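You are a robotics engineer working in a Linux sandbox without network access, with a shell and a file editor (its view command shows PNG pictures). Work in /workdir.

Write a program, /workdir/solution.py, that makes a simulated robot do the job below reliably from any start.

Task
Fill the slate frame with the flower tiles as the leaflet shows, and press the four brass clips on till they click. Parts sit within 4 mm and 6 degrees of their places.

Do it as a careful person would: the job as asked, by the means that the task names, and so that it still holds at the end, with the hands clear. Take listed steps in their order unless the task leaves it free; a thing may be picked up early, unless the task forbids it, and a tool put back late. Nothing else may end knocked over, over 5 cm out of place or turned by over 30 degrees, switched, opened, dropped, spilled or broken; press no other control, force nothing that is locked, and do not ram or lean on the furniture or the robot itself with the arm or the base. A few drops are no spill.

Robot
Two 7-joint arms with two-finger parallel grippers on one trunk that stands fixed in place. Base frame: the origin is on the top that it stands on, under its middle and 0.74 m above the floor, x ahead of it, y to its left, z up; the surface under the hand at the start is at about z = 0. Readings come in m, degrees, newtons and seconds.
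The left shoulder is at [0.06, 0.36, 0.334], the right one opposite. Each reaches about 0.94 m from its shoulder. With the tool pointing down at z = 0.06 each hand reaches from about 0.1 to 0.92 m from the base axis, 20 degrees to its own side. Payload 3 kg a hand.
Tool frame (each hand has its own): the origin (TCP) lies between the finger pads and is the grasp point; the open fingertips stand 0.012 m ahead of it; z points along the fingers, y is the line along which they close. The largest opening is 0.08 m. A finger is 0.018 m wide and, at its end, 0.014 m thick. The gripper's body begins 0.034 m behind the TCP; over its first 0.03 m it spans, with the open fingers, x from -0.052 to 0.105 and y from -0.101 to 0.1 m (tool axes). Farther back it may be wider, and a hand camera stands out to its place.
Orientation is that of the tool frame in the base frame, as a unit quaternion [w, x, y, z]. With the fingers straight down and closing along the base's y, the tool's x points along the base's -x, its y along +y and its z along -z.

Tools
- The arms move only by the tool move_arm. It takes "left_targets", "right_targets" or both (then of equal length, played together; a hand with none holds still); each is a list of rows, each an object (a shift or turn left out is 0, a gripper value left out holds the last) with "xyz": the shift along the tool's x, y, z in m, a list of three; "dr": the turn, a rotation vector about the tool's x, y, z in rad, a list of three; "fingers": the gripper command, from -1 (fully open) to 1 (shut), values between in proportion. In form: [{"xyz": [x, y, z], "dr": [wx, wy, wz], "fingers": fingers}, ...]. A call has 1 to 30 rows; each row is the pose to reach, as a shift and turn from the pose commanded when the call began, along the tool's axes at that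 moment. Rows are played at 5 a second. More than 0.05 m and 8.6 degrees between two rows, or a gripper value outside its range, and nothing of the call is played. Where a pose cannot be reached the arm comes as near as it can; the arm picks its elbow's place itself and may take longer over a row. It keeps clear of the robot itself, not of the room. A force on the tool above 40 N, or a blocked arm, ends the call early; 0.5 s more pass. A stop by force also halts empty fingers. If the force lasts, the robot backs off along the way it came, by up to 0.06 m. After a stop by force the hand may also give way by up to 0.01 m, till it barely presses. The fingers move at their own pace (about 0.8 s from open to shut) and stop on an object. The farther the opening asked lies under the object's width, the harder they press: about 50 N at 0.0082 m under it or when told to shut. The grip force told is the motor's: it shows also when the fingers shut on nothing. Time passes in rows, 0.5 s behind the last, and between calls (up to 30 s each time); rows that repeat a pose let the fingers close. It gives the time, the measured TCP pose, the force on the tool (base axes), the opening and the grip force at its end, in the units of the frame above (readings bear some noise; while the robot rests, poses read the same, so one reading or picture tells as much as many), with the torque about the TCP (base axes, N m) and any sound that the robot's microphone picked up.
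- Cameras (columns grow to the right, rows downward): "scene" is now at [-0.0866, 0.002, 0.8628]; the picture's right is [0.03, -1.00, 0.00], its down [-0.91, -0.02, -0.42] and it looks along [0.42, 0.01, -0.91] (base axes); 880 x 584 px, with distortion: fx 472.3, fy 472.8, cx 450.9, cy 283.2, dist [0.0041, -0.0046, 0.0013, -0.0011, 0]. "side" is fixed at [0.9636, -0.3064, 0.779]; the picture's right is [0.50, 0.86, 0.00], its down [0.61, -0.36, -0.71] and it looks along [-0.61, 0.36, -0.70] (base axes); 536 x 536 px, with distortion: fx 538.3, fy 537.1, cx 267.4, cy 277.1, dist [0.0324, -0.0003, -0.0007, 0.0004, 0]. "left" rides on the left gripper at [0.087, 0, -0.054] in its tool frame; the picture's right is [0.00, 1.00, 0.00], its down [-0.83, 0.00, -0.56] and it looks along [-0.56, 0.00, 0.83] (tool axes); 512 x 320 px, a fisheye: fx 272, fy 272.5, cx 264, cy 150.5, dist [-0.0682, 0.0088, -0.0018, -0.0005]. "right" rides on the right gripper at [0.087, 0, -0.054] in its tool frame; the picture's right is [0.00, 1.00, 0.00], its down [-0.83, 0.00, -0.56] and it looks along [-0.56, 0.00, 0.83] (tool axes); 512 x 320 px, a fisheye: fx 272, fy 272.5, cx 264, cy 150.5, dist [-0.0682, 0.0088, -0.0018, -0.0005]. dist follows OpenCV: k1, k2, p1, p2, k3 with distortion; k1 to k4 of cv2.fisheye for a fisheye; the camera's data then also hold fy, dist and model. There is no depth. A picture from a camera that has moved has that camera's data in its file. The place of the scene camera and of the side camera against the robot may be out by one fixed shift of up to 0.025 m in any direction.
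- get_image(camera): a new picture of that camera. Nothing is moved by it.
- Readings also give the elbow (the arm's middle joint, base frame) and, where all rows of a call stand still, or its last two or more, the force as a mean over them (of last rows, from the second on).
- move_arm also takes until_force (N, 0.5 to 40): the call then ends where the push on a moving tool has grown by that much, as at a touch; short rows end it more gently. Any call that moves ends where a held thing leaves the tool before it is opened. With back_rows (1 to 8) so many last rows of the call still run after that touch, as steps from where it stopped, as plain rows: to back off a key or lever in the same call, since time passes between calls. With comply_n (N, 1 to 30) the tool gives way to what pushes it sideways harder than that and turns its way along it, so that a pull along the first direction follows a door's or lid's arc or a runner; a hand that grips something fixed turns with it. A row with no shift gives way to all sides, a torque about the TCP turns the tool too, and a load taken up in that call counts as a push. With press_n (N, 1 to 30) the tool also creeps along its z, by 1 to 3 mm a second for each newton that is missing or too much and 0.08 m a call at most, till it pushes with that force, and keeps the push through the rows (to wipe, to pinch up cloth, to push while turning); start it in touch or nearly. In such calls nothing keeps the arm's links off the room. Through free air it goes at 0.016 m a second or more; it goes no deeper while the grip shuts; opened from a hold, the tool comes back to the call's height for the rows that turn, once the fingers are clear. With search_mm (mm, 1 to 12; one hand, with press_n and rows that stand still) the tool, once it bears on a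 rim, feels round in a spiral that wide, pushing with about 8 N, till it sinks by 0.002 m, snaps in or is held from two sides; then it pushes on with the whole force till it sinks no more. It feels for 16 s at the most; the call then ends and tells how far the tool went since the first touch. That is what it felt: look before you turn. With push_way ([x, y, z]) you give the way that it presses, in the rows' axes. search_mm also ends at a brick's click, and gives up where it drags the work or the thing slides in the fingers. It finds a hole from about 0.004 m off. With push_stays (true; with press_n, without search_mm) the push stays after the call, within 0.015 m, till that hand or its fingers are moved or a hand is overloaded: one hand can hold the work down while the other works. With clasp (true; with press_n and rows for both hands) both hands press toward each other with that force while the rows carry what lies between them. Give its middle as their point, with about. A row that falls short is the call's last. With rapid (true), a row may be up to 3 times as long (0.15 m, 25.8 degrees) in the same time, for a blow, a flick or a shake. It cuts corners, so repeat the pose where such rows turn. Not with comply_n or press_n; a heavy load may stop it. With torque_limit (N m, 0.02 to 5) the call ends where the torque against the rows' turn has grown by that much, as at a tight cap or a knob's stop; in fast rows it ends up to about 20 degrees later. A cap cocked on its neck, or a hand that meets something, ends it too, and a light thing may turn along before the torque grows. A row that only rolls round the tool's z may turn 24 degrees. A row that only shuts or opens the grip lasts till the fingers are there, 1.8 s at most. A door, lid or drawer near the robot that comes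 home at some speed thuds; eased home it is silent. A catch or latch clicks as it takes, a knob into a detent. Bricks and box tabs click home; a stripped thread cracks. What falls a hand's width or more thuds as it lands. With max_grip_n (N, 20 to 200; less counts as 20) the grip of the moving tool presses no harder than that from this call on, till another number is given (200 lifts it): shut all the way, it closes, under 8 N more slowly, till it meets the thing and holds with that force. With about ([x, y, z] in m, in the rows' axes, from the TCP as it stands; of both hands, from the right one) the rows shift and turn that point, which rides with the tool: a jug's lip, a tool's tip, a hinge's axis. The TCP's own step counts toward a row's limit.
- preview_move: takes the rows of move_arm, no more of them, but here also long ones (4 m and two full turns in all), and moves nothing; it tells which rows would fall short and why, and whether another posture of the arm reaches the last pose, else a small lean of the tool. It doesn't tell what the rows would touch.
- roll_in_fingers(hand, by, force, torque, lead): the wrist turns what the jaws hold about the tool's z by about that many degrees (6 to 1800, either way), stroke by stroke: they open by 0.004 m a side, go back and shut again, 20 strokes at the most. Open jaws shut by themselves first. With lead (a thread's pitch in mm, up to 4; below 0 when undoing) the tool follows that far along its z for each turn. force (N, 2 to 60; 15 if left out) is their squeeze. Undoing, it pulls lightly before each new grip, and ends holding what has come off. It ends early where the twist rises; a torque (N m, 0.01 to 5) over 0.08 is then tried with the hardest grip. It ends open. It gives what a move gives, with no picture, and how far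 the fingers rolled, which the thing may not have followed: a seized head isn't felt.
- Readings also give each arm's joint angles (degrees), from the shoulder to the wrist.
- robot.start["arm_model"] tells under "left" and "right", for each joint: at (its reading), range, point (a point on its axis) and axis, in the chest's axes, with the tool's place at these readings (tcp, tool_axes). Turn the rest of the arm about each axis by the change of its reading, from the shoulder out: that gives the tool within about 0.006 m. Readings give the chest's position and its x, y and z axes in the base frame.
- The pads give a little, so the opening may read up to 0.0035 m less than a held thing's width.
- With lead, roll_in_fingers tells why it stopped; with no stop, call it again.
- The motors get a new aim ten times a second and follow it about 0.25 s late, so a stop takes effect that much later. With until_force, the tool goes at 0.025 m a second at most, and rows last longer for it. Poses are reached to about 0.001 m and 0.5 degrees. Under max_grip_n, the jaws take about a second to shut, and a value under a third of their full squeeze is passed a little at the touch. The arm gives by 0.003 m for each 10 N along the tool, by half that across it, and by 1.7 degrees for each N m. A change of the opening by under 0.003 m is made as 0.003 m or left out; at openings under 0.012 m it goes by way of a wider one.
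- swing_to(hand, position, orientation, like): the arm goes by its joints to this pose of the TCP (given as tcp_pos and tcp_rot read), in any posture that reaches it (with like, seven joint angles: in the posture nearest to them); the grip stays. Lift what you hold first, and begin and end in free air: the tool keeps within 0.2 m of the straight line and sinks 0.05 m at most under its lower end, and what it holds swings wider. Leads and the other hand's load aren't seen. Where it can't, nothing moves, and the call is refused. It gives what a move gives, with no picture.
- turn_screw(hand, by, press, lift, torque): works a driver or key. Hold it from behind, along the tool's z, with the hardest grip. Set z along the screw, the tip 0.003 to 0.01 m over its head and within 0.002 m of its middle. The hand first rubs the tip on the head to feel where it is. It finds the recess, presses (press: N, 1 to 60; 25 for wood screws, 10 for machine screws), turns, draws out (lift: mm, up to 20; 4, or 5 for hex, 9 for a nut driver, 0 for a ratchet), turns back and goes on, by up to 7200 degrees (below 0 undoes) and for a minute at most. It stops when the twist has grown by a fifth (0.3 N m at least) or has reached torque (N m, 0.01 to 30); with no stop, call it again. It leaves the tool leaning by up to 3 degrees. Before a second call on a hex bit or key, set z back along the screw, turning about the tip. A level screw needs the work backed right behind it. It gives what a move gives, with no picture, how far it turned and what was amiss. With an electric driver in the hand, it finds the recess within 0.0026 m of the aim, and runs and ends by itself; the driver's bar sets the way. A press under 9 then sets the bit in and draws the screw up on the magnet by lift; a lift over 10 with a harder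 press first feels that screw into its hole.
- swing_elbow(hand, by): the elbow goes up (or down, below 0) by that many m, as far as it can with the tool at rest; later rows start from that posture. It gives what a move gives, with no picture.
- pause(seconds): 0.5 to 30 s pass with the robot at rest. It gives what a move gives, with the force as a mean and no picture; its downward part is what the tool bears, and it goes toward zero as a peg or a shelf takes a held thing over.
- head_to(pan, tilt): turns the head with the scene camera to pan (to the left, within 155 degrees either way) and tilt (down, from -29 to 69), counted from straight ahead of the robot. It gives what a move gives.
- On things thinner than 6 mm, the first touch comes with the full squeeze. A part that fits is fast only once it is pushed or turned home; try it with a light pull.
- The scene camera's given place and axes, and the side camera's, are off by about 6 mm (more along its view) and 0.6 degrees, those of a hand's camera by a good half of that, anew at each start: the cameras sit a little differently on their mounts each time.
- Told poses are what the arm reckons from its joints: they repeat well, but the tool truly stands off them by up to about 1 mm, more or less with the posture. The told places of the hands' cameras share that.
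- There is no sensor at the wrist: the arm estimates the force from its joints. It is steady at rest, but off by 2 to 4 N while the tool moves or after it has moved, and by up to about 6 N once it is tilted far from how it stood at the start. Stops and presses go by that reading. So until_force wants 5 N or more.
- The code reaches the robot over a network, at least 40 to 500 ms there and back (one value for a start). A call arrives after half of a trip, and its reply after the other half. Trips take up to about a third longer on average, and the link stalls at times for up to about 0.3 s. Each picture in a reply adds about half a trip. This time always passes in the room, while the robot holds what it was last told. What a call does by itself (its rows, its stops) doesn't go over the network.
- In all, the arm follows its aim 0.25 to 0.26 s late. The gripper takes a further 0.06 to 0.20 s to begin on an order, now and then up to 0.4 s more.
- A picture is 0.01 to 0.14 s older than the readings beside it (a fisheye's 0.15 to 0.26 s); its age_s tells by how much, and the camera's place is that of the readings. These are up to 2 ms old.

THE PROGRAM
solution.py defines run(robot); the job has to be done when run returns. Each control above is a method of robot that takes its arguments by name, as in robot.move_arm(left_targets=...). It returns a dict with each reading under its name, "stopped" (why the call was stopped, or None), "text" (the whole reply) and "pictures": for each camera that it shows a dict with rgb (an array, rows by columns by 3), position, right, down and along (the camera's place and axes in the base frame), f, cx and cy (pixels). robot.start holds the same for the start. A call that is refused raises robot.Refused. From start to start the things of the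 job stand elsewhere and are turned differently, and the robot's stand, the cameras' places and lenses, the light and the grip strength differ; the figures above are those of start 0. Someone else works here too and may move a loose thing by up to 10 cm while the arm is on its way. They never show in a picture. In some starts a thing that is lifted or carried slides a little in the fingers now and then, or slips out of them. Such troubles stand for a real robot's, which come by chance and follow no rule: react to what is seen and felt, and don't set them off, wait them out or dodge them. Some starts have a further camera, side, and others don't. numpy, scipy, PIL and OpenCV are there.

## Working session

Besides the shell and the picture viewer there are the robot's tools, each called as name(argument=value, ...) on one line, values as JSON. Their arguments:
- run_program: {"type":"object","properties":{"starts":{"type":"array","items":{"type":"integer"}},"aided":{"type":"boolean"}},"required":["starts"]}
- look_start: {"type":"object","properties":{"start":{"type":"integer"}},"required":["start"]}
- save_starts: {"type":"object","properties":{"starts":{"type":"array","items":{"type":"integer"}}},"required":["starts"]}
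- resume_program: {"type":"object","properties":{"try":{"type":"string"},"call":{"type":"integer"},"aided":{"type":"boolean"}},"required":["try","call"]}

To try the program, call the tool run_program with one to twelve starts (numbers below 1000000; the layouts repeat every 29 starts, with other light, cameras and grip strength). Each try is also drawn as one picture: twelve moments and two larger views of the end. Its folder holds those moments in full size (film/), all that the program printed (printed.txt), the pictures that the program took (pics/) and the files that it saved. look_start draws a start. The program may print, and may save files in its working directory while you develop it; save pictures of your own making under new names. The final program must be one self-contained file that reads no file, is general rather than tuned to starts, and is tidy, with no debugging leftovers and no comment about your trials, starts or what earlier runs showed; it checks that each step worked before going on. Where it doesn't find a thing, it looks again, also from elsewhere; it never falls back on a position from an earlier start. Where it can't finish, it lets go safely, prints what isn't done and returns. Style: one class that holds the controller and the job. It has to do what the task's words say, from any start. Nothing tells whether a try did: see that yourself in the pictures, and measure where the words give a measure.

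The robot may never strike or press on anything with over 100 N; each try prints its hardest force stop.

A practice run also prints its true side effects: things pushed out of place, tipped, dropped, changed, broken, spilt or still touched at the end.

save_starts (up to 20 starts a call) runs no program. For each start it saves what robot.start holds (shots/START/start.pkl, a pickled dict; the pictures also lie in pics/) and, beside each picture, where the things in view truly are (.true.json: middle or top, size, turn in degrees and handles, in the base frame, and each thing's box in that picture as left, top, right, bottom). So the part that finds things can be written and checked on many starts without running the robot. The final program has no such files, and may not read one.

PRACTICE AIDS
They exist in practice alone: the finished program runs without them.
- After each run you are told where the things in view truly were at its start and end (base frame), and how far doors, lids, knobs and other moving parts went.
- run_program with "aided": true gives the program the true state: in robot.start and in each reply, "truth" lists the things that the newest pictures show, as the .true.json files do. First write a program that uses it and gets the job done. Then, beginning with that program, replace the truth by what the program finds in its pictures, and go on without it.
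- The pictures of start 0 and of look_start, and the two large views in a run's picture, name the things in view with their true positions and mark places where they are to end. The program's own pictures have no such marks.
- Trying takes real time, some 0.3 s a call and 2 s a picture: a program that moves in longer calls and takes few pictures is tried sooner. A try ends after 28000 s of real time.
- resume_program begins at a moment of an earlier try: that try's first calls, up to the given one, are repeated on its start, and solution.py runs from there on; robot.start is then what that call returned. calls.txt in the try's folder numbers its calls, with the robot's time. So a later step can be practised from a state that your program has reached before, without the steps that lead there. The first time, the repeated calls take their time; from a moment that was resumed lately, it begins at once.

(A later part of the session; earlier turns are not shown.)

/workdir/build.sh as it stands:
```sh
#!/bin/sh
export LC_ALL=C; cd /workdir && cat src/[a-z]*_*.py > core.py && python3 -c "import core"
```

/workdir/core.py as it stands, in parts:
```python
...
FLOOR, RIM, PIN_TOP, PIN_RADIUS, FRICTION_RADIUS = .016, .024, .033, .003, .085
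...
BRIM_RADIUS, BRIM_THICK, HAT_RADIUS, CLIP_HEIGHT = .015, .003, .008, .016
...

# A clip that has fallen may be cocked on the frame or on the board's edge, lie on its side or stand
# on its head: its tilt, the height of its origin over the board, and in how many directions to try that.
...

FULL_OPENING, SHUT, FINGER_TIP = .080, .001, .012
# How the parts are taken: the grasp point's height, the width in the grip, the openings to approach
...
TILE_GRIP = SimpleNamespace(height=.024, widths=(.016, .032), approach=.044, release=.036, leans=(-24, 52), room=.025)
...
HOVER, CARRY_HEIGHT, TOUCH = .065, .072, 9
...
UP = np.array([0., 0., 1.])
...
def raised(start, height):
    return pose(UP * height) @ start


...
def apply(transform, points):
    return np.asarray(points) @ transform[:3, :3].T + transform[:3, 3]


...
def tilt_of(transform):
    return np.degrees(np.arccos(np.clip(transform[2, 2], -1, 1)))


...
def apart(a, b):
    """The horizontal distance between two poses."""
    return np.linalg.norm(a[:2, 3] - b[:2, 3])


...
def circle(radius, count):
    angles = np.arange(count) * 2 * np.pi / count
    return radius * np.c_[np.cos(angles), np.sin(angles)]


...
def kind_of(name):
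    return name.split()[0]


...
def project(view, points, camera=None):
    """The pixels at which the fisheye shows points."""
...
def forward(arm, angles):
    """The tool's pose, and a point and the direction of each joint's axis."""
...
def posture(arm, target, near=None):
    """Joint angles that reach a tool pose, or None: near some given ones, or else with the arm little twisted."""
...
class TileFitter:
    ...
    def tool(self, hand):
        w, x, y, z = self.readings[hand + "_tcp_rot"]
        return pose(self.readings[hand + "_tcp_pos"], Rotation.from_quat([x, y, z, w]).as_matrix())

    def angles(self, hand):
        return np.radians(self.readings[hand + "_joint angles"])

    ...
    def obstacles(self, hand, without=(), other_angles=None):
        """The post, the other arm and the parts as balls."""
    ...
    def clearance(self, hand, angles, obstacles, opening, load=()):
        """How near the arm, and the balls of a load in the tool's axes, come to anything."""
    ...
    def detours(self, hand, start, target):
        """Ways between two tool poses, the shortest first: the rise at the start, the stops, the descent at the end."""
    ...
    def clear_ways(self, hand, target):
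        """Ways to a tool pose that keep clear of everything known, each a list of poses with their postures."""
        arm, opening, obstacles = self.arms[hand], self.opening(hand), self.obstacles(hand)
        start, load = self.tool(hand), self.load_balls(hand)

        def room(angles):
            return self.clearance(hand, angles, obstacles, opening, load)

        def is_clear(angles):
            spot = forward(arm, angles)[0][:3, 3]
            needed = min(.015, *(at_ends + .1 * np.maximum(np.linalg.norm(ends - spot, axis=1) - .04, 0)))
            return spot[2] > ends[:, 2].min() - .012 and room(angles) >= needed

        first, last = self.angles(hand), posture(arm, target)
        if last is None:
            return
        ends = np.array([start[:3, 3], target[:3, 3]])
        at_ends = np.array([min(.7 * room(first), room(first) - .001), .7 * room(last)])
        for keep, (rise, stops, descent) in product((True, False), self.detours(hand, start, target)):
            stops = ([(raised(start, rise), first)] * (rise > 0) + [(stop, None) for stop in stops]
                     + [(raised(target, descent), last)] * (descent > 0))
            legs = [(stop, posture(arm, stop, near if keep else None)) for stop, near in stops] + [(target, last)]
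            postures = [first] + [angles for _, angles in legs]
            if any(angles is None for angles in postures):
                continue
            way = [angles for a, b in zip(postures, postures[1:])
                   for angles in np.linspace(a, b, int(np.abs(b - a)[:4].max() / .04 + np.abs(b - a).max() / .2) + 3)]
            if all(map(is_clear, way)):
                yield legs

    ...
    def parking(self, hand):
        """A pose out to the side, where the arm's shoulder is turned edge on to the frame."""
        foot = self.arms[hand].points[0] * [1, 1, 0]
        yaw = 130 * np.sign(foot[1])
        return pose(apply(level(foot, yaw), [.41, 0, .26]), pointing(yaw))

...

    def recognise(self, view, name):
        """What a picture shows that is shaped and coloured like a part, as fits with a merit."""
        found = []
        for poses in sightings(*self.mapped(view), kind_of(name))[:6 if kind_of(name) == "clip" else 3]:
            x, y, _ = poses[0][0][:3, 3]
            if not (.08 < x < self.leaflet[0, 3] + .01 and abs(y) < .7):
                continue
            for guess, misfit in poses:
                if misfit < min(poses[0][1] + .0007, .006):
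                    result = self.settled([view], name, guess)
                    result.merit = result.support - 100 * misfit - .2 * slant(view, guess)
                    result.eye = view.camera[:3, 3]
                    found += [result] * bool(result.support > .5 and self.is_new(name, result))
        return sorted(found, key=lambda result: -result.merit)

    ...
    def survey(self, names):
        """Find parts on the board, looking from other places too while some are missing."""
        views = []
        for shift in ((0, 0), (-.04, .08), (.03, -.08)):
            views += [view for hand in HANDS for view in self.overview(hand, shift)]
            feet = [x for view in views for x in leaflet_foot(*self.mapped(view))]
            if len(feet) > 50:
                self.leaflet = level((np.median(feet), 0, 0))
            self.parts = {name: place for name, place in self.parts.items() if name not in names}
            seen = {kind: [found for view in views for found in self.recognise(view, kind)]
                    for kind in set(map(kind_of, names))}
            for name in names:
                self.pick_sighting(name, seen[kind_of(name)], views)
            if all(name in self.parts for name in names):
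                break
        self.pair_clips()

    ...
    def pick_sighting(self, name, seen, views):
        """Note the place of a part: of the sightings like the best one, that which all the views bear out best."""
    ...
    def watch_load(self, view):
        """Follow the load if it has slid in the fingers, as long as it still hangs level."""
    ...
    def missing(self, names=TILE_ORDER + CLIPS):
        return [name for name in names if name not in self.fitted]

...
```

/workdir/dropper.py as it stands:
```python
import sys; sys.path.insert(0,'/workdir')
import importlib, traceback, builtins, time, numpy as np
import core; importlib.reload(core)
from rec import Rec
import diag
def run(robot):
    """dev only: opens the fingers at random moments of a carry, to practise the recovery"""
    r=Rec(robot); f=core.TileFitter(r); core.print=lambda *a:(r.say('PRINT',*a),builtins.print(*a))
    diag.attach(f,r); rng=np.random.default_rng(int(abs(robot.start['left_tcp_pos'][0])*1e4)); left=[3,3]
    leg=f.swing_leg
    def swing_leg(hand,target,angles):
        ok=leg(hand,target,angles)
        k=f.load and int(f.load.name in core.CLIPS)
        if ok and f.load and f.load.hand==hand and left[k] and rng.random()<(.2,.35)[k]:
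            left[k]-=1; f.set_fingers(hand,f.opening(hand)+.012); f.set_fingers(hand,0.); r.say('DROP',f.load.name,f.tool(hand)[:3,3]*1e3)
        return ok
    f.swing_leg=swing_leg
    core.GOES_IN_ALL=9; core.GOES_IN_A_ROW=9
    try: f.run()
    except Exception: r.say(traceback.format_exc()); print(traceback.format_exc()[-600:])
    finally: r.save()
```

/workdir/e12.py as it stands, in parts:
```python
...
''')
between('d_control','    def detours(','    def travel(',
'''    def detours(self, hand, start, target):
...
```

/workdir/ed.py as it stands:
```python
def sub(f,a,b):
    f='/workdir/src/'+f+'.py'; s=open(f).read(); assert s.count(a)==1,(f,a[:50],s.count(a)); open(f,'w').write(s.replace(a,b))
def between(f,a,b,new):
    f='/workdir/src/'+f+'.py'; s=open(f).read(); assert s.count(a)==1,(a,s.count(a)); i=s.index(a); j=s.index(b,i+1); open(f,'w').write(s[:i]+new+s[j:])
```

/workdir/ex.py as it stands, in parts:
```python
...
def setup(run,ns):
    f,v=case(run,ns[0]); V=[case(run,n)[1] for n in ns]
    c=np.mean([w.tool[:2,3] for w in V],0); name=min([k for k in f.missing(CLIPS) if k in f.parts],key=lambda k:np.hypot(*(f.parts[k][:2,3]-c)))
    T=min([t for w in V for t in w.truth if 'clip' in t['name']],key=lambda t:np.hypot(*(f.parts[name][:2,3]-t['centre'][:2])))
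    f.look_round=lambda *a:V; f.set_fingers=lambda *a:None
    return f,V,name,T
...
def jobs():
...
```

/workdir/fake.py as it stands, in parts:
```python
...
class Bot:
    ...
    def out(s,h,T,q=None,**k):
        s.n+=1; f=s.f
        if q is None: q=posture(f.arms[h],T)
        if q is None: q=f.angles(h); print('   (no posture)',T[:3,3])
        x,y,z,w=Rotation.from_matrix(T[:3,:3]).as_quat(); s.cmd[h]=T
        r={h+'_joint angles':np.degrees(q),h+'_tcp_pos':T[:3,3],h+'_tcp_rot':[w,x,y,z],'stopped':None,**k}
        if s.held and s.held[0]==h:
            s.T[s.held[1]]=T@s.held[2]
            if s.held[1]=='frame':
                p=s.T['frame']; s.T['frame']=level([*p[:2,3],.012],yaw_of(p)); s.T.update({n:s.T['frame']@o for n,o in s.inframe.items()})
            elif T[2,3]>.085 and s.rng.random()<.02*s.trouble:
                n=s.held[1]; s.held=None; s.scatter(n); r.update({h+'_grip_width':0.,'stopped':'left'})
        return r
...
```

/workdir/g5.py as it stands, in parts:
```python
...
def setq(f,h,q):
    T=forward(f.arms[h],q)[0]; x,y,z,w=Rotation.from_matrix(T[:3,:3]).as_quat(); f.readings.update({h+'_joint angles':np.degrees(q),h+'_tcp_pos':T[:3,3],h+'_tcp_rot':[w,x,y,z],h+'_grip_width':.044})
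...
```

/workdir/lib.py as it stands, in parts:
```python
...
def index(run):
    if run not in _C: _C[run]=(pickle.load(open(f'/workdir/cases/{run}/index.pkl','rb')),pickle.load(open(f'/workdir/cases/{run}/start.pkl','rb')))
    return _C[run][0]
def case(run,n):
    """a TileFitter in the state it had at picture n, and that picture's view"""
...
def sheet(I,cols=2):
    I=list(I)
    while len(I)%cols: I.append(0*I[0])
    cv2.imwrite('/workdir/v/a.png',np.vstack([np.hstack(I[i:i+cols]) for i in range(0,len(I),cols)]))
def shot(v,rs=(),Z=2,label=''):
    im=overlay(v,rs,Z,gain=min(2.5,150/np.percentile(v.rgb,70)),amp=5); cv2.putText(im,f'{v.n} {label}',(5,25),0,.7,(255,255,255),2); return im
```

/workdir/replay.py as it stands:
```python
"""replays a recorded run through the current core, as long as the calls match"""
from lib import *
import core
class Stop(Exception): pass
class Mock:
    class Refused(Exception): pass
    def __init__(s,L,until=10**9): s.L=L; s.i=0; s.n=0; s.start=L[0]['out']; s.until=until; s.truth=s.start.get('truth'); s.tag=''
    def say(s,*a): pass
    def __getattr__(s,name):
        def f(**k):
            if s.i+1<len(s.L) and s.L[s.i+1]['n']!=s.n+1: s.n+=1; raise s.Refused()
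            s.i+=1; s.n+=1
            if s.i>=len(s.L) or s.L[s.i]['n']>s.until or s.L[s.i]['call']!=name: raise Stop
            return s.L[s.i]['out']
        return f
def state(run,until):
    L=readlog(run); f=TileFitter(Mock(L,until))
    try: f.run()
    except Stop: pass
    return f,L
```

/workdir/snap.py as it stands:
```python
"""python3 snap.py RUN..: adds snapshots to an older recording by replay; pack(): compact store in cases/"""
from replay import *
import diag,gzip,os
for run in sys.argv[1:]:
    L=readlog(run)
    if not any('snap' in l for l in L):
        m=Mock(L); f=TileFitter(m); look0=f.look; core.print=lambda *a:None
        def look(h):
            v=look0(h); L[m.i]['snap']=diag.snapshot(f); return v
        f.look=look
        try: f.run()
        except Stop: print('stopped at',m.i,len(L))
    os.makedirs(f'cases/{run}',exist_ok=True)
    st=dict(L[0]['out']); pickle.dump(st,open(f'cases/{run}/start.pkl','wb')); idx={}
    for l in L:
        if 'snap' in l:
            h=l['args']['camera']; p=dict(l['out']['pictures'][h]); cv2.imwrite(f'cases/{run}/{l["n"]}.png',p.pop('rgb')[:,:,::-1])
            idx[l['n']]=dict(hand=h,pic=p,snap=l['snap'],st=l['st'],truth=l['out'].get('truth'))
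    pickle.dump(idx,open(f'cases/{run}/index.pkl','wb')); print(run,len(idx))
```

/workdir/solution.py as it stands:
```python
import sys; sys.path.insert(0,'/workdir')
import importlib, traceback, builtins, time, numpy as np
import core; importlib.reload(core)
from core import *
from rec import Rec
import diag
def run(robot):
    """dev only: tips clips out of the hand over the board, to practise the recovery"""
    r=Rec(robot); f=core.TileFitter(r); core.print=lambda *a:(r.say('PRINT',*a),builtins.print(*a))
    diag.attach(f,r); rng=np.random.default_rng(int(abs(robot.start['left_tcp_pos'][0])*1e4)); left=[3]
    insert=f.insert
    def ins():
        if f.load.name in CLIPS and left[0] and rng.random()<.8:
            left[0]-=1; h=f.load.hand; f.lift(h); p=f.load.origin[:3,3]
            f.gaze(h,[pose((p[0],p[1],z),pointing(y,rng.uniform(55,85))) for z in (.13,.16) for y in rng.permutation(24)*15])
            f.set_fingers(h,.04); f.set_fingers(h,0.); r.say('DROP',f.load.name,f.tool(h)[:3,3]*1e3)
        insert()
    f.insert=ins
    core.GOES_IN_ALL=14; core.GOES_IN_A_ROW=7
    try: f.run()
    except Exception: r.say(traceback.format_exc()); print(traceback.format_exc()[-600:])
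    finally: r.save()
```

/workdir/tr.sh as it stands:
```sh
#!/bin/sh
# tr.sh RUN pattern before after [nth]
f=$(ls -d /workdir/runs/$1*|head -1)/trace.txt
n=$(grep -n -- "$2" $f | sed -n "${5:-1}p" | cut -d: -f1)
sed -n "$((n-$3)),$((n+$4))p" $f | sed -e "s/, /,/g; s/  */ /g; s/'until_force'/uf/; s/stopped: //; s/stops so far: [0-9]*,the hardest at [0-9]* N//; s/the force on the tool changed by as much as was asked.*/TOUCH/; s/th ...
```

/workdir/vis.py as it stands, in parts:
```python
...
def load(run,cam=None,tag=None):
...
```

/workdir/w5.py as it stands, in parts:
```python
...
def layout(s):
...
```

```bash
cd /workdir && cat > g6.py <<'EOF'
from g5 import *
f=layout(18); h='right'; a=f.arms[h]
for k in HANDS: setq(f,k,posture(f.arms[k],f.parking(k)))
q=np.radians([-76,15,76,163,-45,-4,-182.]); setq(f,h,q); O=f.obstacles(h); print(np.degrees(a.limits).T,f.tool(h)[:3,3],f.clearance(h,q,O,.044))
for r in (0,.025,.06,.12):
    for near in (q,None):
        p=posture(a,raised(f.tool(h),r),near); print(r,None if p is None else np.degrees(p).round())
print(len(list(f.clear_ways(h,f.parking(h)))))
for k,(rise,stops,d) in enumerate(f.detours(h,f.tool(h),f.parking(h))):
    if rise or d: continue
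    P=[q]+[posture(a,s) for s in stops]+[posture(a,f.parking(h))]
    if any(p is None for p in P): continue
    print(k,*['(%.0f z%.0f)'%(1e3*min(f.clearance(h,x,O,.03) for x in np.linspace(u,w,25)),1e3*min(forward(a,x)[0][2,3] for x in np.linspace(u,w,25))) for u,w in zip(P,P[1:])][:1],end='; ')
EOF
python3 g6.py
```

```text
[[-164.  -99. -164.    6. -164.  -33. -209.]
 [ 164.   99.  164.  174.  164.  179.  119.]] [ 0.45 -0.24  0.14] 0.08856596894321711
0 [ -76.   15.   76.  163.  -45.   -4. -182.]
0 None
0.025 [ -95.   20.   95.  163.  -48.    3. -180.]
0.025 None
0.06 [-107.   29.  107.  163.  -50.   14. -179.]
0.06 None
0.12 [-115.   41.  120.  161.  -45.   29. -180.]
0.12 None
0
0 (51 z108); 10 (67 z112); 11 (67 z112); 16 (49 z101); 17 (49 z101); 23 (49 z106); 29 (50 z111); 35 (57 z117); 41 (54 z111); 47 (56 z116); 53 (54 z122); 59 (46 z102); 65 (48 z107); 71 (53 z114); 
```

```bash
cd /workdir && python3 - <<'EOF'
from ed import *
sub('d_control','return spot[2] > ends[:, 2].min() - .012 and room','return spot[2] > floor and room')
sub('d_control','''        at_ends = np.array([min(''','''        floor = np.clip(CARRY_HEIGHT + TILE_GRIP.height, *(ends[:, 2].min() - [.06, .012]))
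        at_ends = np.array([min(''')
s=open('fake.py').read()
s=s.replace("if q is None: q=posture(f.arms[h],T)","if q is None: q=posture(f.arms[h],T,f.angles(h))\n        if q is None: q=posture(f.arms[h],T)")
open('fake.py','w').write(s)
EOF
./build.sh; export OMP_NUM_THREADS=1; python3 g6.py | sed -n 11p; (timeout 560 python3 fake.py 0 15 > f1.txt & timeout 560 python3 fake.py 15 29 > f2.txt; wait); cat f1.txt f2.txt | cut -c1-200
```

```text
37
0 calls 328 drags 0 16s OK
1 calls 365 drags 0 18s OK
2 calls 300 drags 0 14s OK
3 calls 317 drags 0 16s OK
4 calls 320 drags 0 18s OK
5 calls 301 drags 0 16s OK
6 calls 420 drags 0 23s OK
7 calls 350 drags 0 18s OK
8 calls 447 drags 1 23s OK
9 calls 293 drags 0 13s OK
10 calls 366 drags 1 16s OK
11 calls 301 drags 0 14s OK
12 calls 335 drags 0 17s OK
13 calls 352 drags 1 16s OK
14 calls 367 drags 1 14s OK
15 calls 321 drags 0 18s OK
16 calls 346 drags 0 19s OK
17 calls 328 drags 0 20s OK
18 calls 333 drags 0 18s OK
19 calls 312 drags 0 17s OK
20 calls 304 drags 0 15s OK
21 calls 360 drags 1 19s OK
22 calls 373 drags 1 19s OK
23 calls 281 drags 0 13s OK
24 calls 336 drags 1 15s OK
25 calls 294 drags 0 13s OK
26 calls 285 drags 0 14s OK
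27 calls 360 drags 0 20s OK
28 calls 306 drags 0 16s OK
```

```bash
cd /workdir && sed -i 's/core.GOES_IN_ALL=9; core.GOES_IN_A_ROW=9/core.GOES_IN_ALL=12; core.GOES_IN_A_ROW=6/; s/left=\[3,3\]/left=[1,3]/' dropper.py && cp dropper.py solution.py && rm -rf src_033 && cp -r src src_034
```

```text
(no output)
```

run_program(starts=[61,69,70,64], aided=true)

```text
start 61: the program ran to its end; ended at 1149 s after 645 calls; force stops 0; side effects: none; picture: runs/034_start61/film.png
truly, at the start (base frame, m): slate frame middle [0.32, -0.02, 0.028], turned -90.0 degrees; green flower tile middle [0.259, -0.389, 0.028], turned 22.0 degrees; yellow flower tile middle [0.369, 0.175, 0.026], turned -125.0 degrees; blue flower tile middle [0.363, -0.224, 0.028], turned 0.0 degrees; pink flower tile middle [0.239, 0.379, 0.026], turned 48.0 degrees; red flower tile middle [0.245, -0.211, 0.026], turned -142.0 degrees; teal flower tile middle [0.472, 0.266, 0.028], turned -11.0 degrees; orange flower tile middle [0.182, -0.026, 0.014], turned 79.0 degrees; purple flower tile middle [0.376, -0.427, 0.028], turned 164.0 degrees; brass clip middle [0.497, -0.234, 0.02], turned 174.0 degrees; brass clip middle [0.44, -0.016, 0.02], turned 151.0 degrees; brass clip middle [0.501, 0.108, 0.02], turned 176.0 degrees; brass clip middle [0.489, -0.175, 0.02], turned 34.0 degrees; tile panel leaflet middle [0.652, -0.02, 0.133], turned -90.0 degrees; panel ware board middle [0.375, -0.02, 0.006], turned -90.0 degrees; ink pad middle [0.888, -0.12, 0.147], turned 0.0 degrees
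truly, at the end (base frame, m): slate frame middle [0.32, -0.02, 0.028], turned -90.0 degrees; green flower tile middle [0.296, 0.061, 0.044], turned -90.0 degrees; yellow flower tile middle [0.296, 0.006, 0.042], turned -90.0 degrees; blue flower tile middle [0.296, -0.05, 0.044], turned -90.0 degrees; pink flower tile middle [0.297, -0.101, 0.042], turned -90.0 degrees; red flower tile middle [0.344, 0.058, 0.042], turned -90.0 degrees; teal flower tile middle [0.345, 0.006, 0.044], turned -90.0 degrees; orange flower tile middle [0.344, -0.049, 0.042], turned -90.0 degrees; purple flower tile middle [0.348, -0.102, 0.044], turned -90.0 degrees; brass clip middle [0.256, -0.076, 0.045], turned -171.0 degrees; brass clip middle [0.384, 0.036, 0.045], turned -29.0 degrees; brass clip middle [0.256, 0.036, 0.045], turned 176.0 degrees; brass clip middle [0.384, -0.076, 0.045], turned 137.0 degrees
purple: it slipped out of the fingers
clip 2: it slipped out of the fingers
clip 3: it slipped out of the fingers
All tiles and clips are fitted.

start 69: the program ran to its end; ended at 2124 s after 1096 calls; force stops 0; side effects: none; picture: runs/034_start69/film.png
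truly, at the start (base frame, m): slate frame middle [0.32, -0.07, 0.028], turned -90.0 degrees; green flower tile middle [0.227, -0.394, 0.028], turned -79.0 degrees; yellow flower tile middle [0.369, 0.125, 0.026], turned -125.0 degrees; blue flower tile middle [0.434, -0.269, 0.028], turned -179.0 degrees; pink flower tile middle [0.2, 0.24, 0.024], turned -127.0 degrees; red flower tile middle [0.261, -0.278, 0.026], turned -110.0 degrees; teal flower tile middle [0.378, 0.322, 0.028], turned -73.0 degrees; orange flower tile middle [0.192, 0.127, 0.022], turned 107.0 degrees; purple flower tile middle [0.41, -0.443, 0.028], turned 43.0 degrees; brass clip middle [0.45, 0.13, 0.02], turned 138.0 degrees; brass clip middle [0.512, -0.129, 0.02], turned -5.0 degrees; brass clip middle [0.52, 0.064, 0.02], turned 177.0 degrees; brass clip middle [0.454, 0.077, 0.02], turned -110.0 degrees; tile panel leaflet middle [0.652, -0.07, 0.133], turned -90.0 degrees; panel ware board middle [0.375, -0.07, 0.006], turned -90.0 degrees; rubber stamp middle [0.848, -0.26, 0.179], turned -90.0 degrees
truly, at the end (base frame, m): slate frame middle [0.32, -0.07, 0.028], turned -90.0 degrees; green flower tile middle [0.296, 0.01, 0.044], turned -90.0 degrees; yellow flower tile middle [0.296, -0.044, 0.042], turned -90.0 degrees; blue flower tile middle [0.295, -0.1, 0.044], turned -90.0 degrees; pink flower tile middle [0.295, -0.151, 0.042], turned -90.0 degrees; red flower tile middle [0.343, 0.01, 0.042], turned -90.0 degrees; teal flower tile middle [0.344, -0.043, 0.044], turned -90.0 degrees; orange flower tile middle [0.344, -0.1, 0.042], turned -90.0 degrees; purple flower tile middle [0.347, -0.152, 0.044], turned -90.0 degrees; brass clip middle [0.256, -0.014,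 0.045], turned 137.0 degrees; brass clip middle [0.384, -0.126, 0.045], turned 172.0 degrees; brass clip middle [0.256, -0.126, 0.045], turned -82.0 degrees; brass clip middle [0.364, 0.038, 0.047], turned 142.0 degrees
red: it slipped out of the fingers
clip 1: it slipped out of the fingers
clip 1: it isn't where it was
clip 1: it lies otherwise than was thought
clip 1: the grasp missed
clip 1: it isn't where it was
clip 1: the grasp missed
clip 4: it slipped out of the fingers
clip 4: it slipped out of the fingers
clip 1: it lies otherwise than was thought
clip 1: it isn't where it was
clip 1: the grasp missed
clip 1: the grasp missed
clip 1: it isn't where it was
clip 1: the fingers didn't get to it
Not done: clip 1

start 70: the program ran to its end; ended at 1519 s after 815 calls; force stops 0; side effects: none; picture: runs/034_start70/film.png
truly, at the start (base frame, m): slate frame middle [0.32, -0.12, 0.028], turned -90.0 degrees; green flower tile middle [0.242, -0.446, 0.028], turned 51.0 degrees; yellow flower tile middle [0.49, 0.07, 0.026], turned -153.0 degrees; blue flower tile middle [0.468, -0.305, 0.028], turned -22.0 degrees; pink flower tile middle [0.258, 0.232, 0.026], turned -135.0 degrees; red flower tile middle [0.168, -0.148, 0.014], turned 163.0 degrees; teal flower tile middle [0.456, 0.222, 0.028], turned 47.0 degrees; orange flower tile middle [0.177, 0.028, 0.021], turned -52.0 degrees; purple flower tile middle [0.39, -0.467, 0.028], turned 52.0 degrees; brass clip middle [0.409, 0.074, 0.02], turned 2.0 degrees; brass clip middle [0.37, -0.338, 0.02], turned -164.0 degrees; brass clip middle [0.325, 0.092, 0.02], turned -78.0 degrees; brass clip middle [0.495, -0.205, 0.02], turned 132.0 degrees; tile panel leaflet middle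 [0.656, -0.083, 0.133], turned -89.0 degrees; rubber stamp middle [0.848, -0.31, 0.179], turned -90.0 degrees; panel ware board middle [0.375, -0.12, 0.006], turned -90.0 degrees
truly, at the end (base frame, m): slate frame middle [0.32, -0.121, 0.028], turned -90.0 degrees; green flower tile middle [0.296, -0.04, 0.044], turned -90.0 degrees; yellow flower tile middle [0.298, -0.094, 0.042], turned -90.0 degrees; blue flower tile middle [0.296, -0.149, 0.044], turned -90.0 degrees; pink flower tile middle [0.297, -0.201, 0.042], turned -90.0 degrees; red flower tile middle [0.345, -0.04, 0.042], turned -90.0 degrees; teal flower tile middle [0.345, -0.094, 0.044], turned -90.0 degrees; orange flower tile middle [0.345, -0.149, 0.042], turned -90.0 degrees; purple flower tile middle [0.347, -0.202, 0.044], turned -90.0 degrees; brass clip middle [0.385, -0.065, 0.045], turned -105.0 degrees; brass clip middle [0.256, -0.176, 0.045], turned 0.0 degrees; brass clip middle [0.257, -0.064, 0.045], turned 44.0 degrees; brass clip middle [0.384, -0.177, 0.045], turned -64.0 degrees
yellow: it slipped out of the fingers
clip 1: it slipped out of the fingers
clip 4: it slipped out of the fingers
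clip 4: it slipped out of the fingers
All tiles and clips are fitted.

start 64: the program ran to its end; ended at 1529 s after 767 calls; force stops 0; side effects: none; picture: runs/034_start64/film.png
truly, at the start (base frame, m): slate frame middle [0.296, -0.16, 0.027], turned -180.0 degrees; green flower tile middle [0.178, -0.515, 0.021], turned -151.0 degrees; yellow flower tile middle [0.468, 0.037, 0.026], turned -167.0 degrees; blue flower tile middle [0.433, -0.368, 0.028], turned -179.0 degrees; pink flower tile middle [0.226, 0.218, 0.026], turned -11.0 degrees; red flower tile middle [0.261, -0.378, 0.026], turned -110.0 degrees; teal flower tile middle [0.46, 0.164, 0.028], turned -151.0 degrees; orange flower tile middle [0.169, 0.075, 0.014], turned 91.0 degrees; purple flower tile middle [0.417, -0.541, 0.028], turned -91.0 degrees; brass clip middle [0.517, -0.088, 0.02], turned 139.0 degrees; brass clip middle [0.46, -0.286, 0.02], turned -19.0 degrees; brass clip middle [0.331, 0.041, 0.02], turned -122.0 degrees; brass clip middle [0.502, -0.341, 0.02], turned -72.0 degrees; tile panel leaflet middle [0.657, -0.159, 0.133], turned -90.0 degrees; rubber stamp middle [0.848, -0.36, 0.179], turned -90.0 degrees
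truly, at the end (base frame, m): slate frame middle [0.296, -0.161, 0.027], turned 180.0 degrees; green flower tile middle [0.376, -0.136, 0.044], turned 180.0 degrees; yellow flower tile middle [0.323, -0.136, 0.042], turned 180.0 degrees; blue flower tile middle [0.268, -0.136, 0.043], turned -179.0 degrees; pink flower tile middle [0.215, -0.136, 0.04], turned 180.0 degrees; red flower tile middle [0.376, -0.183, 0.042], turned -180.0 degrees; teal flower tile middle [0.323, -0.184, 0.043], turned -180.0 degrees; orange flower tile middle [0.267, -0.184, 0.041], turned -180.0 degrees; purple flower tile middle [0.215, -0.187, 0.042], turned -180.0 degrees; brass clip middle [0.239, -0.225, 0.043], turned -45.0 degrees; brass clip middle [0.351, -0.225, 0.044], turned -66.0 degrees; brass clip middle [0.351, -0.097, 0.044], turned 27.0 degrees; brass clip middle [0.239, -0.097, 0.043], turned -102.0 degrees
purple: it slipped out of the fingers
clip 1: it slipped out of the fingers
clip 2: it slipped out of the fingers
clip 2: it slipped out of the fingers
All tiles and clips are fitted.
```

```bash
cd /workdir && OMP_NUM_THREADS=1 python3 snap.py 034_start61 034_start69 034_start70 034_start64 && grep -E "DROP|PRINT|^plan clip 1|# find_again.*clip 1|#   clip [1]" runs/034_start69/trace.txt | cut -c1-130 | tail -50
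```

```text
034_start61 146
034_start69 282
034_start70 191
034_start64 171
PRINT clip 1: it isn't where it was
#   clip 1 [379.  26.  46.] ERR [-0.1 -1.7  9.4] dyaw 0.0 tilt 0/180
plan clip 1 ('right', 0, 0)
# find_again 0.2s clip 1 lastsup 0.73 ERR [ 0.2  1.3 10.7] dyaw 0.0 tilt 11/180
# find_again 0.2s clip 1 lastsup 0.75 ERR [5.7 1.2 0.7] dyaw 0.0 tilt 26/180
PRINT clip 1: it lies otherwise than was thought
plan clip 1 ('left', 0, 0)
# find_again 0.3s clip 1 lastsup 0.92 ERR [-0.8 -1.4 16.6] dyaw 0.0 tilt 11/180
# find_again 0.1s clip 1 lastsup 0.48 ERR [-0.1 -0.9 13.1] dyaw 0.0 tilt 7/180
PRINT clip 1: the grasp missed
plan clip 1 ('right', 180, 0)
# find_again diag KeyError('clip 1')
PRINT clip 1: it isn't where it was
#   clip 1 [379.  27.  46.] ERR [ 0.  -1.1  9.5] dyaw 0.0 tilt 0/180
plan clip 1 ('left', 210, 0)
# find_again 0.2s clip 1 lastsup 0.81 ERR [ 1.3 -1.1 13.9] dyaw 0.0 tilt 5/180
# find_again 0.1s clip 1 lastsup 0.61 ERR [ 1.  -1.2 13. ] dyaw 0.0 tilt 3/180
PRINT clip 1: the grasp missed
DROP clip 4 [ 257.3 -126.3   88.5]
PRINT clip 4: it slipped out of the fingers
#   clip 1 [379.  27.  47.] ERR [-0.1 -1.3  9.5] dyaw 0.0 tilt 0/180
DROP clip 4 [ 256.5 -126.6   89.2]
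PRINT clip 4: it slipped out of the fingers
#   clip 1 [379.  26.  46.] ERR [ 0.2 -1.6  9.2] dyaw 0.0 tilt 0/180
plan clip 1 ('right', 225, 0)
# find_again 0.2s clip 1 lastsup 0.77 ERR [-6.8 -0.9  4.5] dyaw 0.0 tilt 19/180
# find_again 0.2s clip 1 lastsup 0.54 ERR [-8.  -1.3  2.9] dyaw 0.0 tilt 26/180
PRINT clip 1: it lies otherwise than was thought
plan clip 1 ('left', 180, 0)
# find_again diag KeyError('clip 1')
PRINT clip 1: it isn't where it was
#   clip 1 [379.  27.  46.] ERR [ 0.1 -1.5  9.1] dyaw 0.0 tilt 0/180
plan clip 1 ('right', 30, 0)
# find_again 0.3s clip 1 lastsup 0.00 ERR [-1.3 -1.2 15.9] dyaw 0.0 tilt 15/180
# find_again 0.0s clip 1 lastsup 0.76 ERR [-0.6  0.4 12.1] dyaw 0.0 tilt 13/180
PRINT clip 1: the grasp missed
plan clip 1 ('left', 45, 0)
# find_again 0.3s clip 1 lastsup 0.93 ERR [-1.1 -2.6 17. ] dyaw 0.0 tilt 5/176
# find_again 0.1s clip 1 lastsup 0.48 ERR [-0.8 -1.9 14.5] dyaw 0.0 tilt 3/176
PRINT clip 1: the grasp missed
plan clip 1 ('right', 60, 0)
# find_again 0.3s clip 1 lastsup 0.00 ERR [-0.4 -0.6 12.7] dyaw 0.0 tilt 11/176
# find_again diag KeyError('clip 1')
PRINT clip 1: it isn't where it was
#   clip 1 [369.  36.  53.] ERR [ 0.1 -1.7 15.9] dyaw 0.0 tilt 171/176
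plan clip 1 ('left', 240, 0)
# find_again 0.2s clip 1 lastsup 0.60 ERR [-4.3 -9.1 -1. ] dyaw 0.0 tilt 0/176
# find_again 0.2s clip 1 lastsup 0.69 ERR [-4.1 -9.1 -1. ] dyaw 0.0 tilt 0/176
PRINT clip 1: the fingers didn't get to it
PRINT Not done: clip 1
```

```bash
cd /workdir && python3 - <<'EOF'
from ed import *
between('a_head','# A clip that has fallen may','FULL_OPENING',
'''# A clip that has fallen may be cocked on the board's edge or on the frame, lie on its side or stand
# on its head: its tilt, the height of its origin over the board, and in how many directions to try that.
CLIP_RESTS = ((36, -.003, 12), (24, RIM + .006, 8), (117, .0145, 18), (117, RIM + .0145, 18),
              (180, CLIP_HEIGHT, 1), (180, RIM + CLIP_HEIGHT, 1))

''')
s=open('ex.py').read()
s=s.replace("f.look_round=lambda *a:V;","W=[V,[]]; f.look_round=lambda *a:W.pop(0);")
open('ex.py','w').write(s)
EOF
./build.sh; time OMP_NUM_THREADS=1 python3 ex.py | awk '!/033_start44/ || ++n<6'
```

```text
133 bad 4 Counter({0: 37, 40: 37, 120: 31, 180: 26, 20: 2})
   033_start44 1148 5 0 88 [198.7 639.3 -12.2]
   033_start44 1195 5 0 119 [225.2 643.6 -22.9]
   033_start44 1286 5 36 48 [ 0.2 34.9  0.4]
   033_start44 1412 4 35 0 [1.2 1.5 5. ]
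real	2m29.873s
user	4m40.748s
sys	0m3.834s
```

```bash
cd /workdir && cat > g2.py <<'EOF'
from ex import *
I=[]
for a in [j for j in jobs() if j[0]=='033_start44' and j[1][0] in (1148,1195)]:
    f,V,name,T=setup(*a); print(f.parts[name][:3,3]*1e3)
    for v in V[:2]:
        im=shot(v,Z=1); cv2.circle(im,tuple(project(v,f.parts[name][:3,3]).astype(int)),25,(0,0,255)); I.append(im)
sheet(I)
EOF
python3 g2.py; W=130 ./tr.sh 033_start44 "clip 4: it isn't where" 8 1
```

```text
[483.6  570.53  33.22]
[481.84 586.57  25.97]
pic 1156
# plan 2.8s clip 4
plan clip 4 ('left',75,70)
1158 2319.9 move_ l [0.4981,0.5758,0.1127] F [-2.8,-1.0,0.0] w 0.0289 0.0 
1159 2327.7 swing l [0.475,0.5493,0.0997] F [-2.7,-1.5,0.7] w 0.0289 0.0 
pic 1160
# find_again diag KeyError('clip 4')
# take diag AttributeError("'NoneType' object has no attribute 'name'")
PRINT clip 4: it isn't where it was
1161 2330.0 move_ l [0.475,0.5492,0.0997] F [-2.7,-1.5,0.2] w 0.0 30.5 
```

View /workdir/v/a.png

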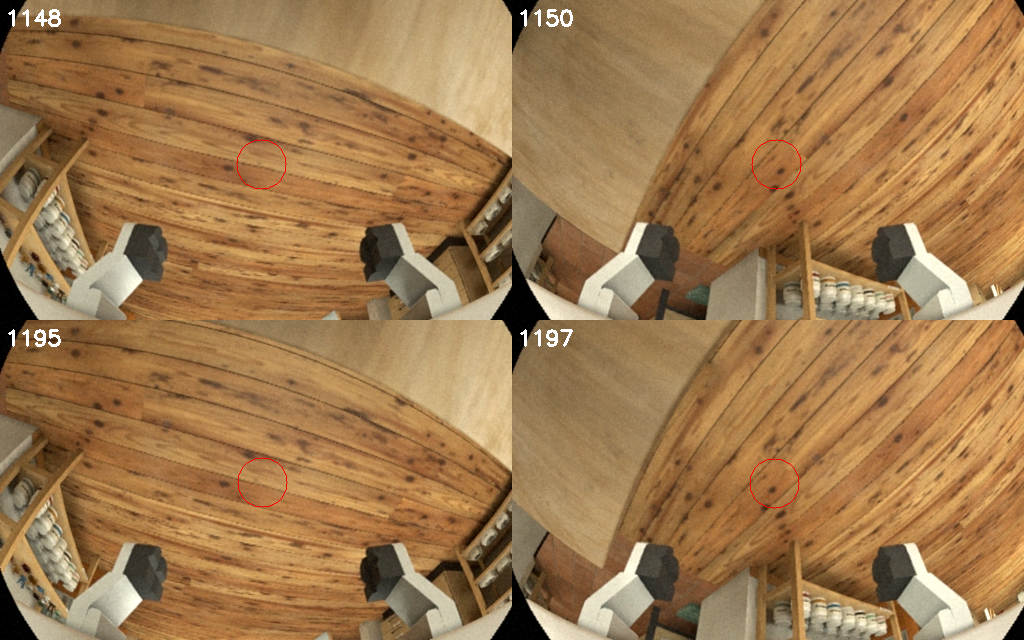

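```bash
cd /workdir && cat > g7.py <<'EOF'
from lib import *
import os,collections
from multiprocessing import Pool
def job(a):
    run,ns=a; f,v=case(run,ns[0]); V=[case(run,n)[1] for n in ns]; T=[t for v in V for t in v.truth]; out=[]
    names=f.missing(); f.parts={k:p for k,p in f.parts.items() if k not in names}
    for kind in dict.fromkeys(map(kind_of,names)):
        seen=[r for v in V for r in f.recognise(v,kind)]
        for name in [n for n in names if kind_of(n)==kind]+['clip 8','clip 9']*(kind=='clip'):
            C=[]; cr=f.credit
            f.credit=lambda n,r:(C.append((cr(n,r),r.support)),C[-1][0])[1]
            f.pick_sighting(name,seen,V); del f.credit
            if C:
                p=f.parts[name]; d=min([np.hypot(*(p[:2,3]-t['centre'][:2])) for t in T if kind in t['name']],default=1)
                out.append((run,ns[0],name,d<.03,*np.round(max(C),2),(p[:3,3]*1e3).round(),round(tilt_of(p))))
    return out
def surveys():
    J=[]
    for run in sorted(os.listdir('cases')):
        G=[]; fresh=True; seen=collections.Counter()
        for n,c in index(run).items():
            if 'survey' not in c['snap']['stack']: fresh=True; continue
            if fresh: G.append([]); fresh=False
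            if len(G[-1])<4: G[-1].append(n)
        for g in G:
            c=index(run)[g[0]]
            if 'frame' in c['snap']['parts'] and c['snap']['mount_errors']['right'].any() and len(g)==4 and c['snap']['load'] is None and '026_start24' not in run:
                key=str(sorted((t['name'],*np.round(t['centre'],2)) for n in g for t in index(run)[n]['truth'] if 'tile' in t['name'] or 'clip' in t['name'])); seen[key]+=1
                if seen[key]==1: J.append((run,g))
    return J
if __name__=='__main__':
    J=surveys(); R=sum(Pool(2).map(job,J,1),[]); pickle.dump(R,open('cr.pkl','wb')); print(len(J))
    for kind in (True,False):
        A=[r for r in R if ('clip' in r[2])==kind]
        print('clip' if kind else 'tile','true',np.percentile([r[4] for r in A if r[3]],[0,1,3,10,25,50]),'false',sorted(float(r[4]) for r in A if not r[3])[::-1][:40])
    for r in sorted([r for r in R if not r[3]],key=lambda r:-r[4])[:12]: print(*r)
    print('true but extra',[(r[0],r[1],float(r[4])) for r in R if r[3] and r[2] in('clip 8','clip 9')][:10])
EOF
time OMP_NUM_THREADS=1 python3 g7.py
```

```text
123
clip true [0.59 0.71 0.78 0.89 0.98 1.09] false [0.92, 0.89, 0.77, 0.75, 0.75, 0.74, 0.72, 0.7, 0.69, 0.69, 0.66, 0.63, 0.57, 0.49, 0.48, 0.4, 0.4, 0.31, 0.3, 0.3, 0.3, 0.21, 0.2, 0.16, 0.06, 0.01, -0.14, -0.15, -0.18]
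tile true [0.5  0.83 0.9  0.96 1.   1.1 ] false []
032_start52 524 clip 8 False 0.92 0.92 [ 245. -690.   29.] 121
025_start24 48 clip 8 False 0.89 0.92 [ 287. -696.   12.] 38
034_start61 455 clip 8 False 0.77 0.81 [ 234. -713.   31.] 121
025_start24 233 clip 8 False 0.75 0.77 [ 292. -701.    6.] 37
032_start52 136 clip 8 False 0.75 0.75 [ 233. -686.   11.] 47
033_start55 580 clip 8 False 0.74 0.93 [269. -18.  25.] 119
032_start52 457 clip 8 False 0.72 0.62 [ 238. -691.   12.] 0
032_start52 390 clip 8 False 0.7 0.6 [ 235. -703.    0.] 0
031_start61 508 clip 8 False 0.69 0.75 [ 239. -711.   31.] 117
031_start61 905 clip 8 False 0.69 0.69 [ 248. -713.   29.] 124
032_start52 622 clip 8 False 0.66 0.56 [ 238. -704.    0.] 0
026_start8 257 clip 8 False 0.63 0.53 [506. 472.  12.] 0
true but extra []
real	4m16.184s
user	8m3.653s
sys	0m2.826s
```

```bash
cd /workdir && python3 - <<'EOF'
from ed import *
sub('e_look','''            x, y, _ = poses[0][0][:3, 3]
            if not (.08 < x < self.leaflet[0, 3] + .01 and abs(y) < .7):
                continue
            for guess, misfit in poses:
                if misfit < min(poses[0][1] + .0007, .006):''','''            for guess, misfit in poses:
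                if misfit < min(poses[0][1] + .0007, .006) and self.is_on_table(name, guess):''')
sub('e_look','''    def recognise(self, view, name):''','''    def is_on_table(self, name, place):
        """Whether a place is where a part may be, and not a patch of the floor or a picture on the leaflet."""
        near = kind_of(name) != "clip" or apart(place, self.parts["frame"]) < .5
        return near and .08 < place[0, 3] < self.leaflet[0, 3] + .01 and abs(place[1, 3]) < .7

    def recognise(self, view, name):''')
sub('e_look','''        """Find parts on the board, looking from other places too while some are missing."""
        views = []
        for shift in ((0, 0), (-.04, .08), (.03, -.08)):''','''        """Find parts on the board, looking from other places too while some are missing or keep failing."""
        views = []
        for rounds, shift in enumerate(((0, 0), (-.04, .08), (.03, -.08)), 1):''')
sub('e_look','if all(name in self.parts for name in names):','if all(name in self.parts and self.goes[name] < 4 * rounds for name in names):')
EOF
./build.sh; OMP_NUM_THREADS=1 python3 tk.py; OMP_NUM_THREADS=1 python3 tk.py core_031
```

```text
174 [] []
err [[0.5, 0.5, 0.0], [1.2, 1.4, 0.0], [2.9, 2.3, 2.5]]
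held sup [0.39 0.83 1.  ] shift mean [-0.14  0.07  0.  ] sd [0.79 0.43 0.  ]
174 [] []
err [[0.5, 0.6, 0.0], [1.1, 1.3, 0.0], [2.3, 2.2, 2.0]]
held sup [0. 1. 1.] shift mean [-0.    0.07 -0.  ] sd [0.69 0.44 0.  ]
```

```bash
cd /workdir && cat > g8.py <<'EOF'
import sys,os,importlib
sys.modules['core']=importlib.import_module(sys.argv[1] if len(sys.argv)>1 else 'core')
from lib import *
import core
from multiprocessing import Pool
def job(a,pic=False):
    run,n=a; f,v=case(run,n); R=[]; fit0=core.fit
    core.fit=lambda *a,**k:(R.append(fit0(*a,**k)),R[-1])[1]
    f.load.width=0
    try: f.watch_load(v)
    except Setback as e: return None
    finally: core.fit=fit0
    p=v.tool@f.load.held; T=min([t for t in v.truth if 'clip' in t['name']],key=lambda t:np.hypot(*(p[:2,3]-t['centre'][:2])))
    e=v.tool[:3,:3].T@(apply(p,UP*.008)-T['centre'])*1e3
    return shot(v,R[:1],Z=3,label='%.2f'%R[0].support)[450:850,550:1050] if pic else (run,n,R[0].support,e)
if __name__=='__main__':
    J=[(run,n) for run in sorted(os.listdir('cases')) if '026_start24' not in run for n,c in index(run).items() if c['snap']['stack'][-1]=='insert' and 'clip' in c['snap']['load'].name and n-2 not in index(run) and c['st'][c['hand']+'_grip_width']>.01]
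    R=Pool(2).map(job,J); print(len(R),sum(r is None for r in R)); R=[r for r in R if r]; E=np.array([r[3] for r in R])
    print('sup',np.percentile([r[2] for r in R],[0,3,10,50]),'mean',E.mean(0),'sd',E.std(0),'max',np.abs(E).max(0))
    sheet([job(r[:2],True) for r in sorted(R,key=lambda r:r[2])[:6]],3)
EOF
export OMP_NUM_THREADS=1; python3 g8.py core_031; python3 g8.py
```

```text
112 0
sup [0.   0.84 0.92 1.  ] mean [-0.11  0.11  0.18] sd [0.85 0.69 0.59] max [2.96 1.58 2.85]
112 0
sup [0.45 0.52 0.56 1.  ] mean [-0.09  0.11 -0.01] sd [0.9  0.67 0.54] max [4.71 1.57 1.76]
```

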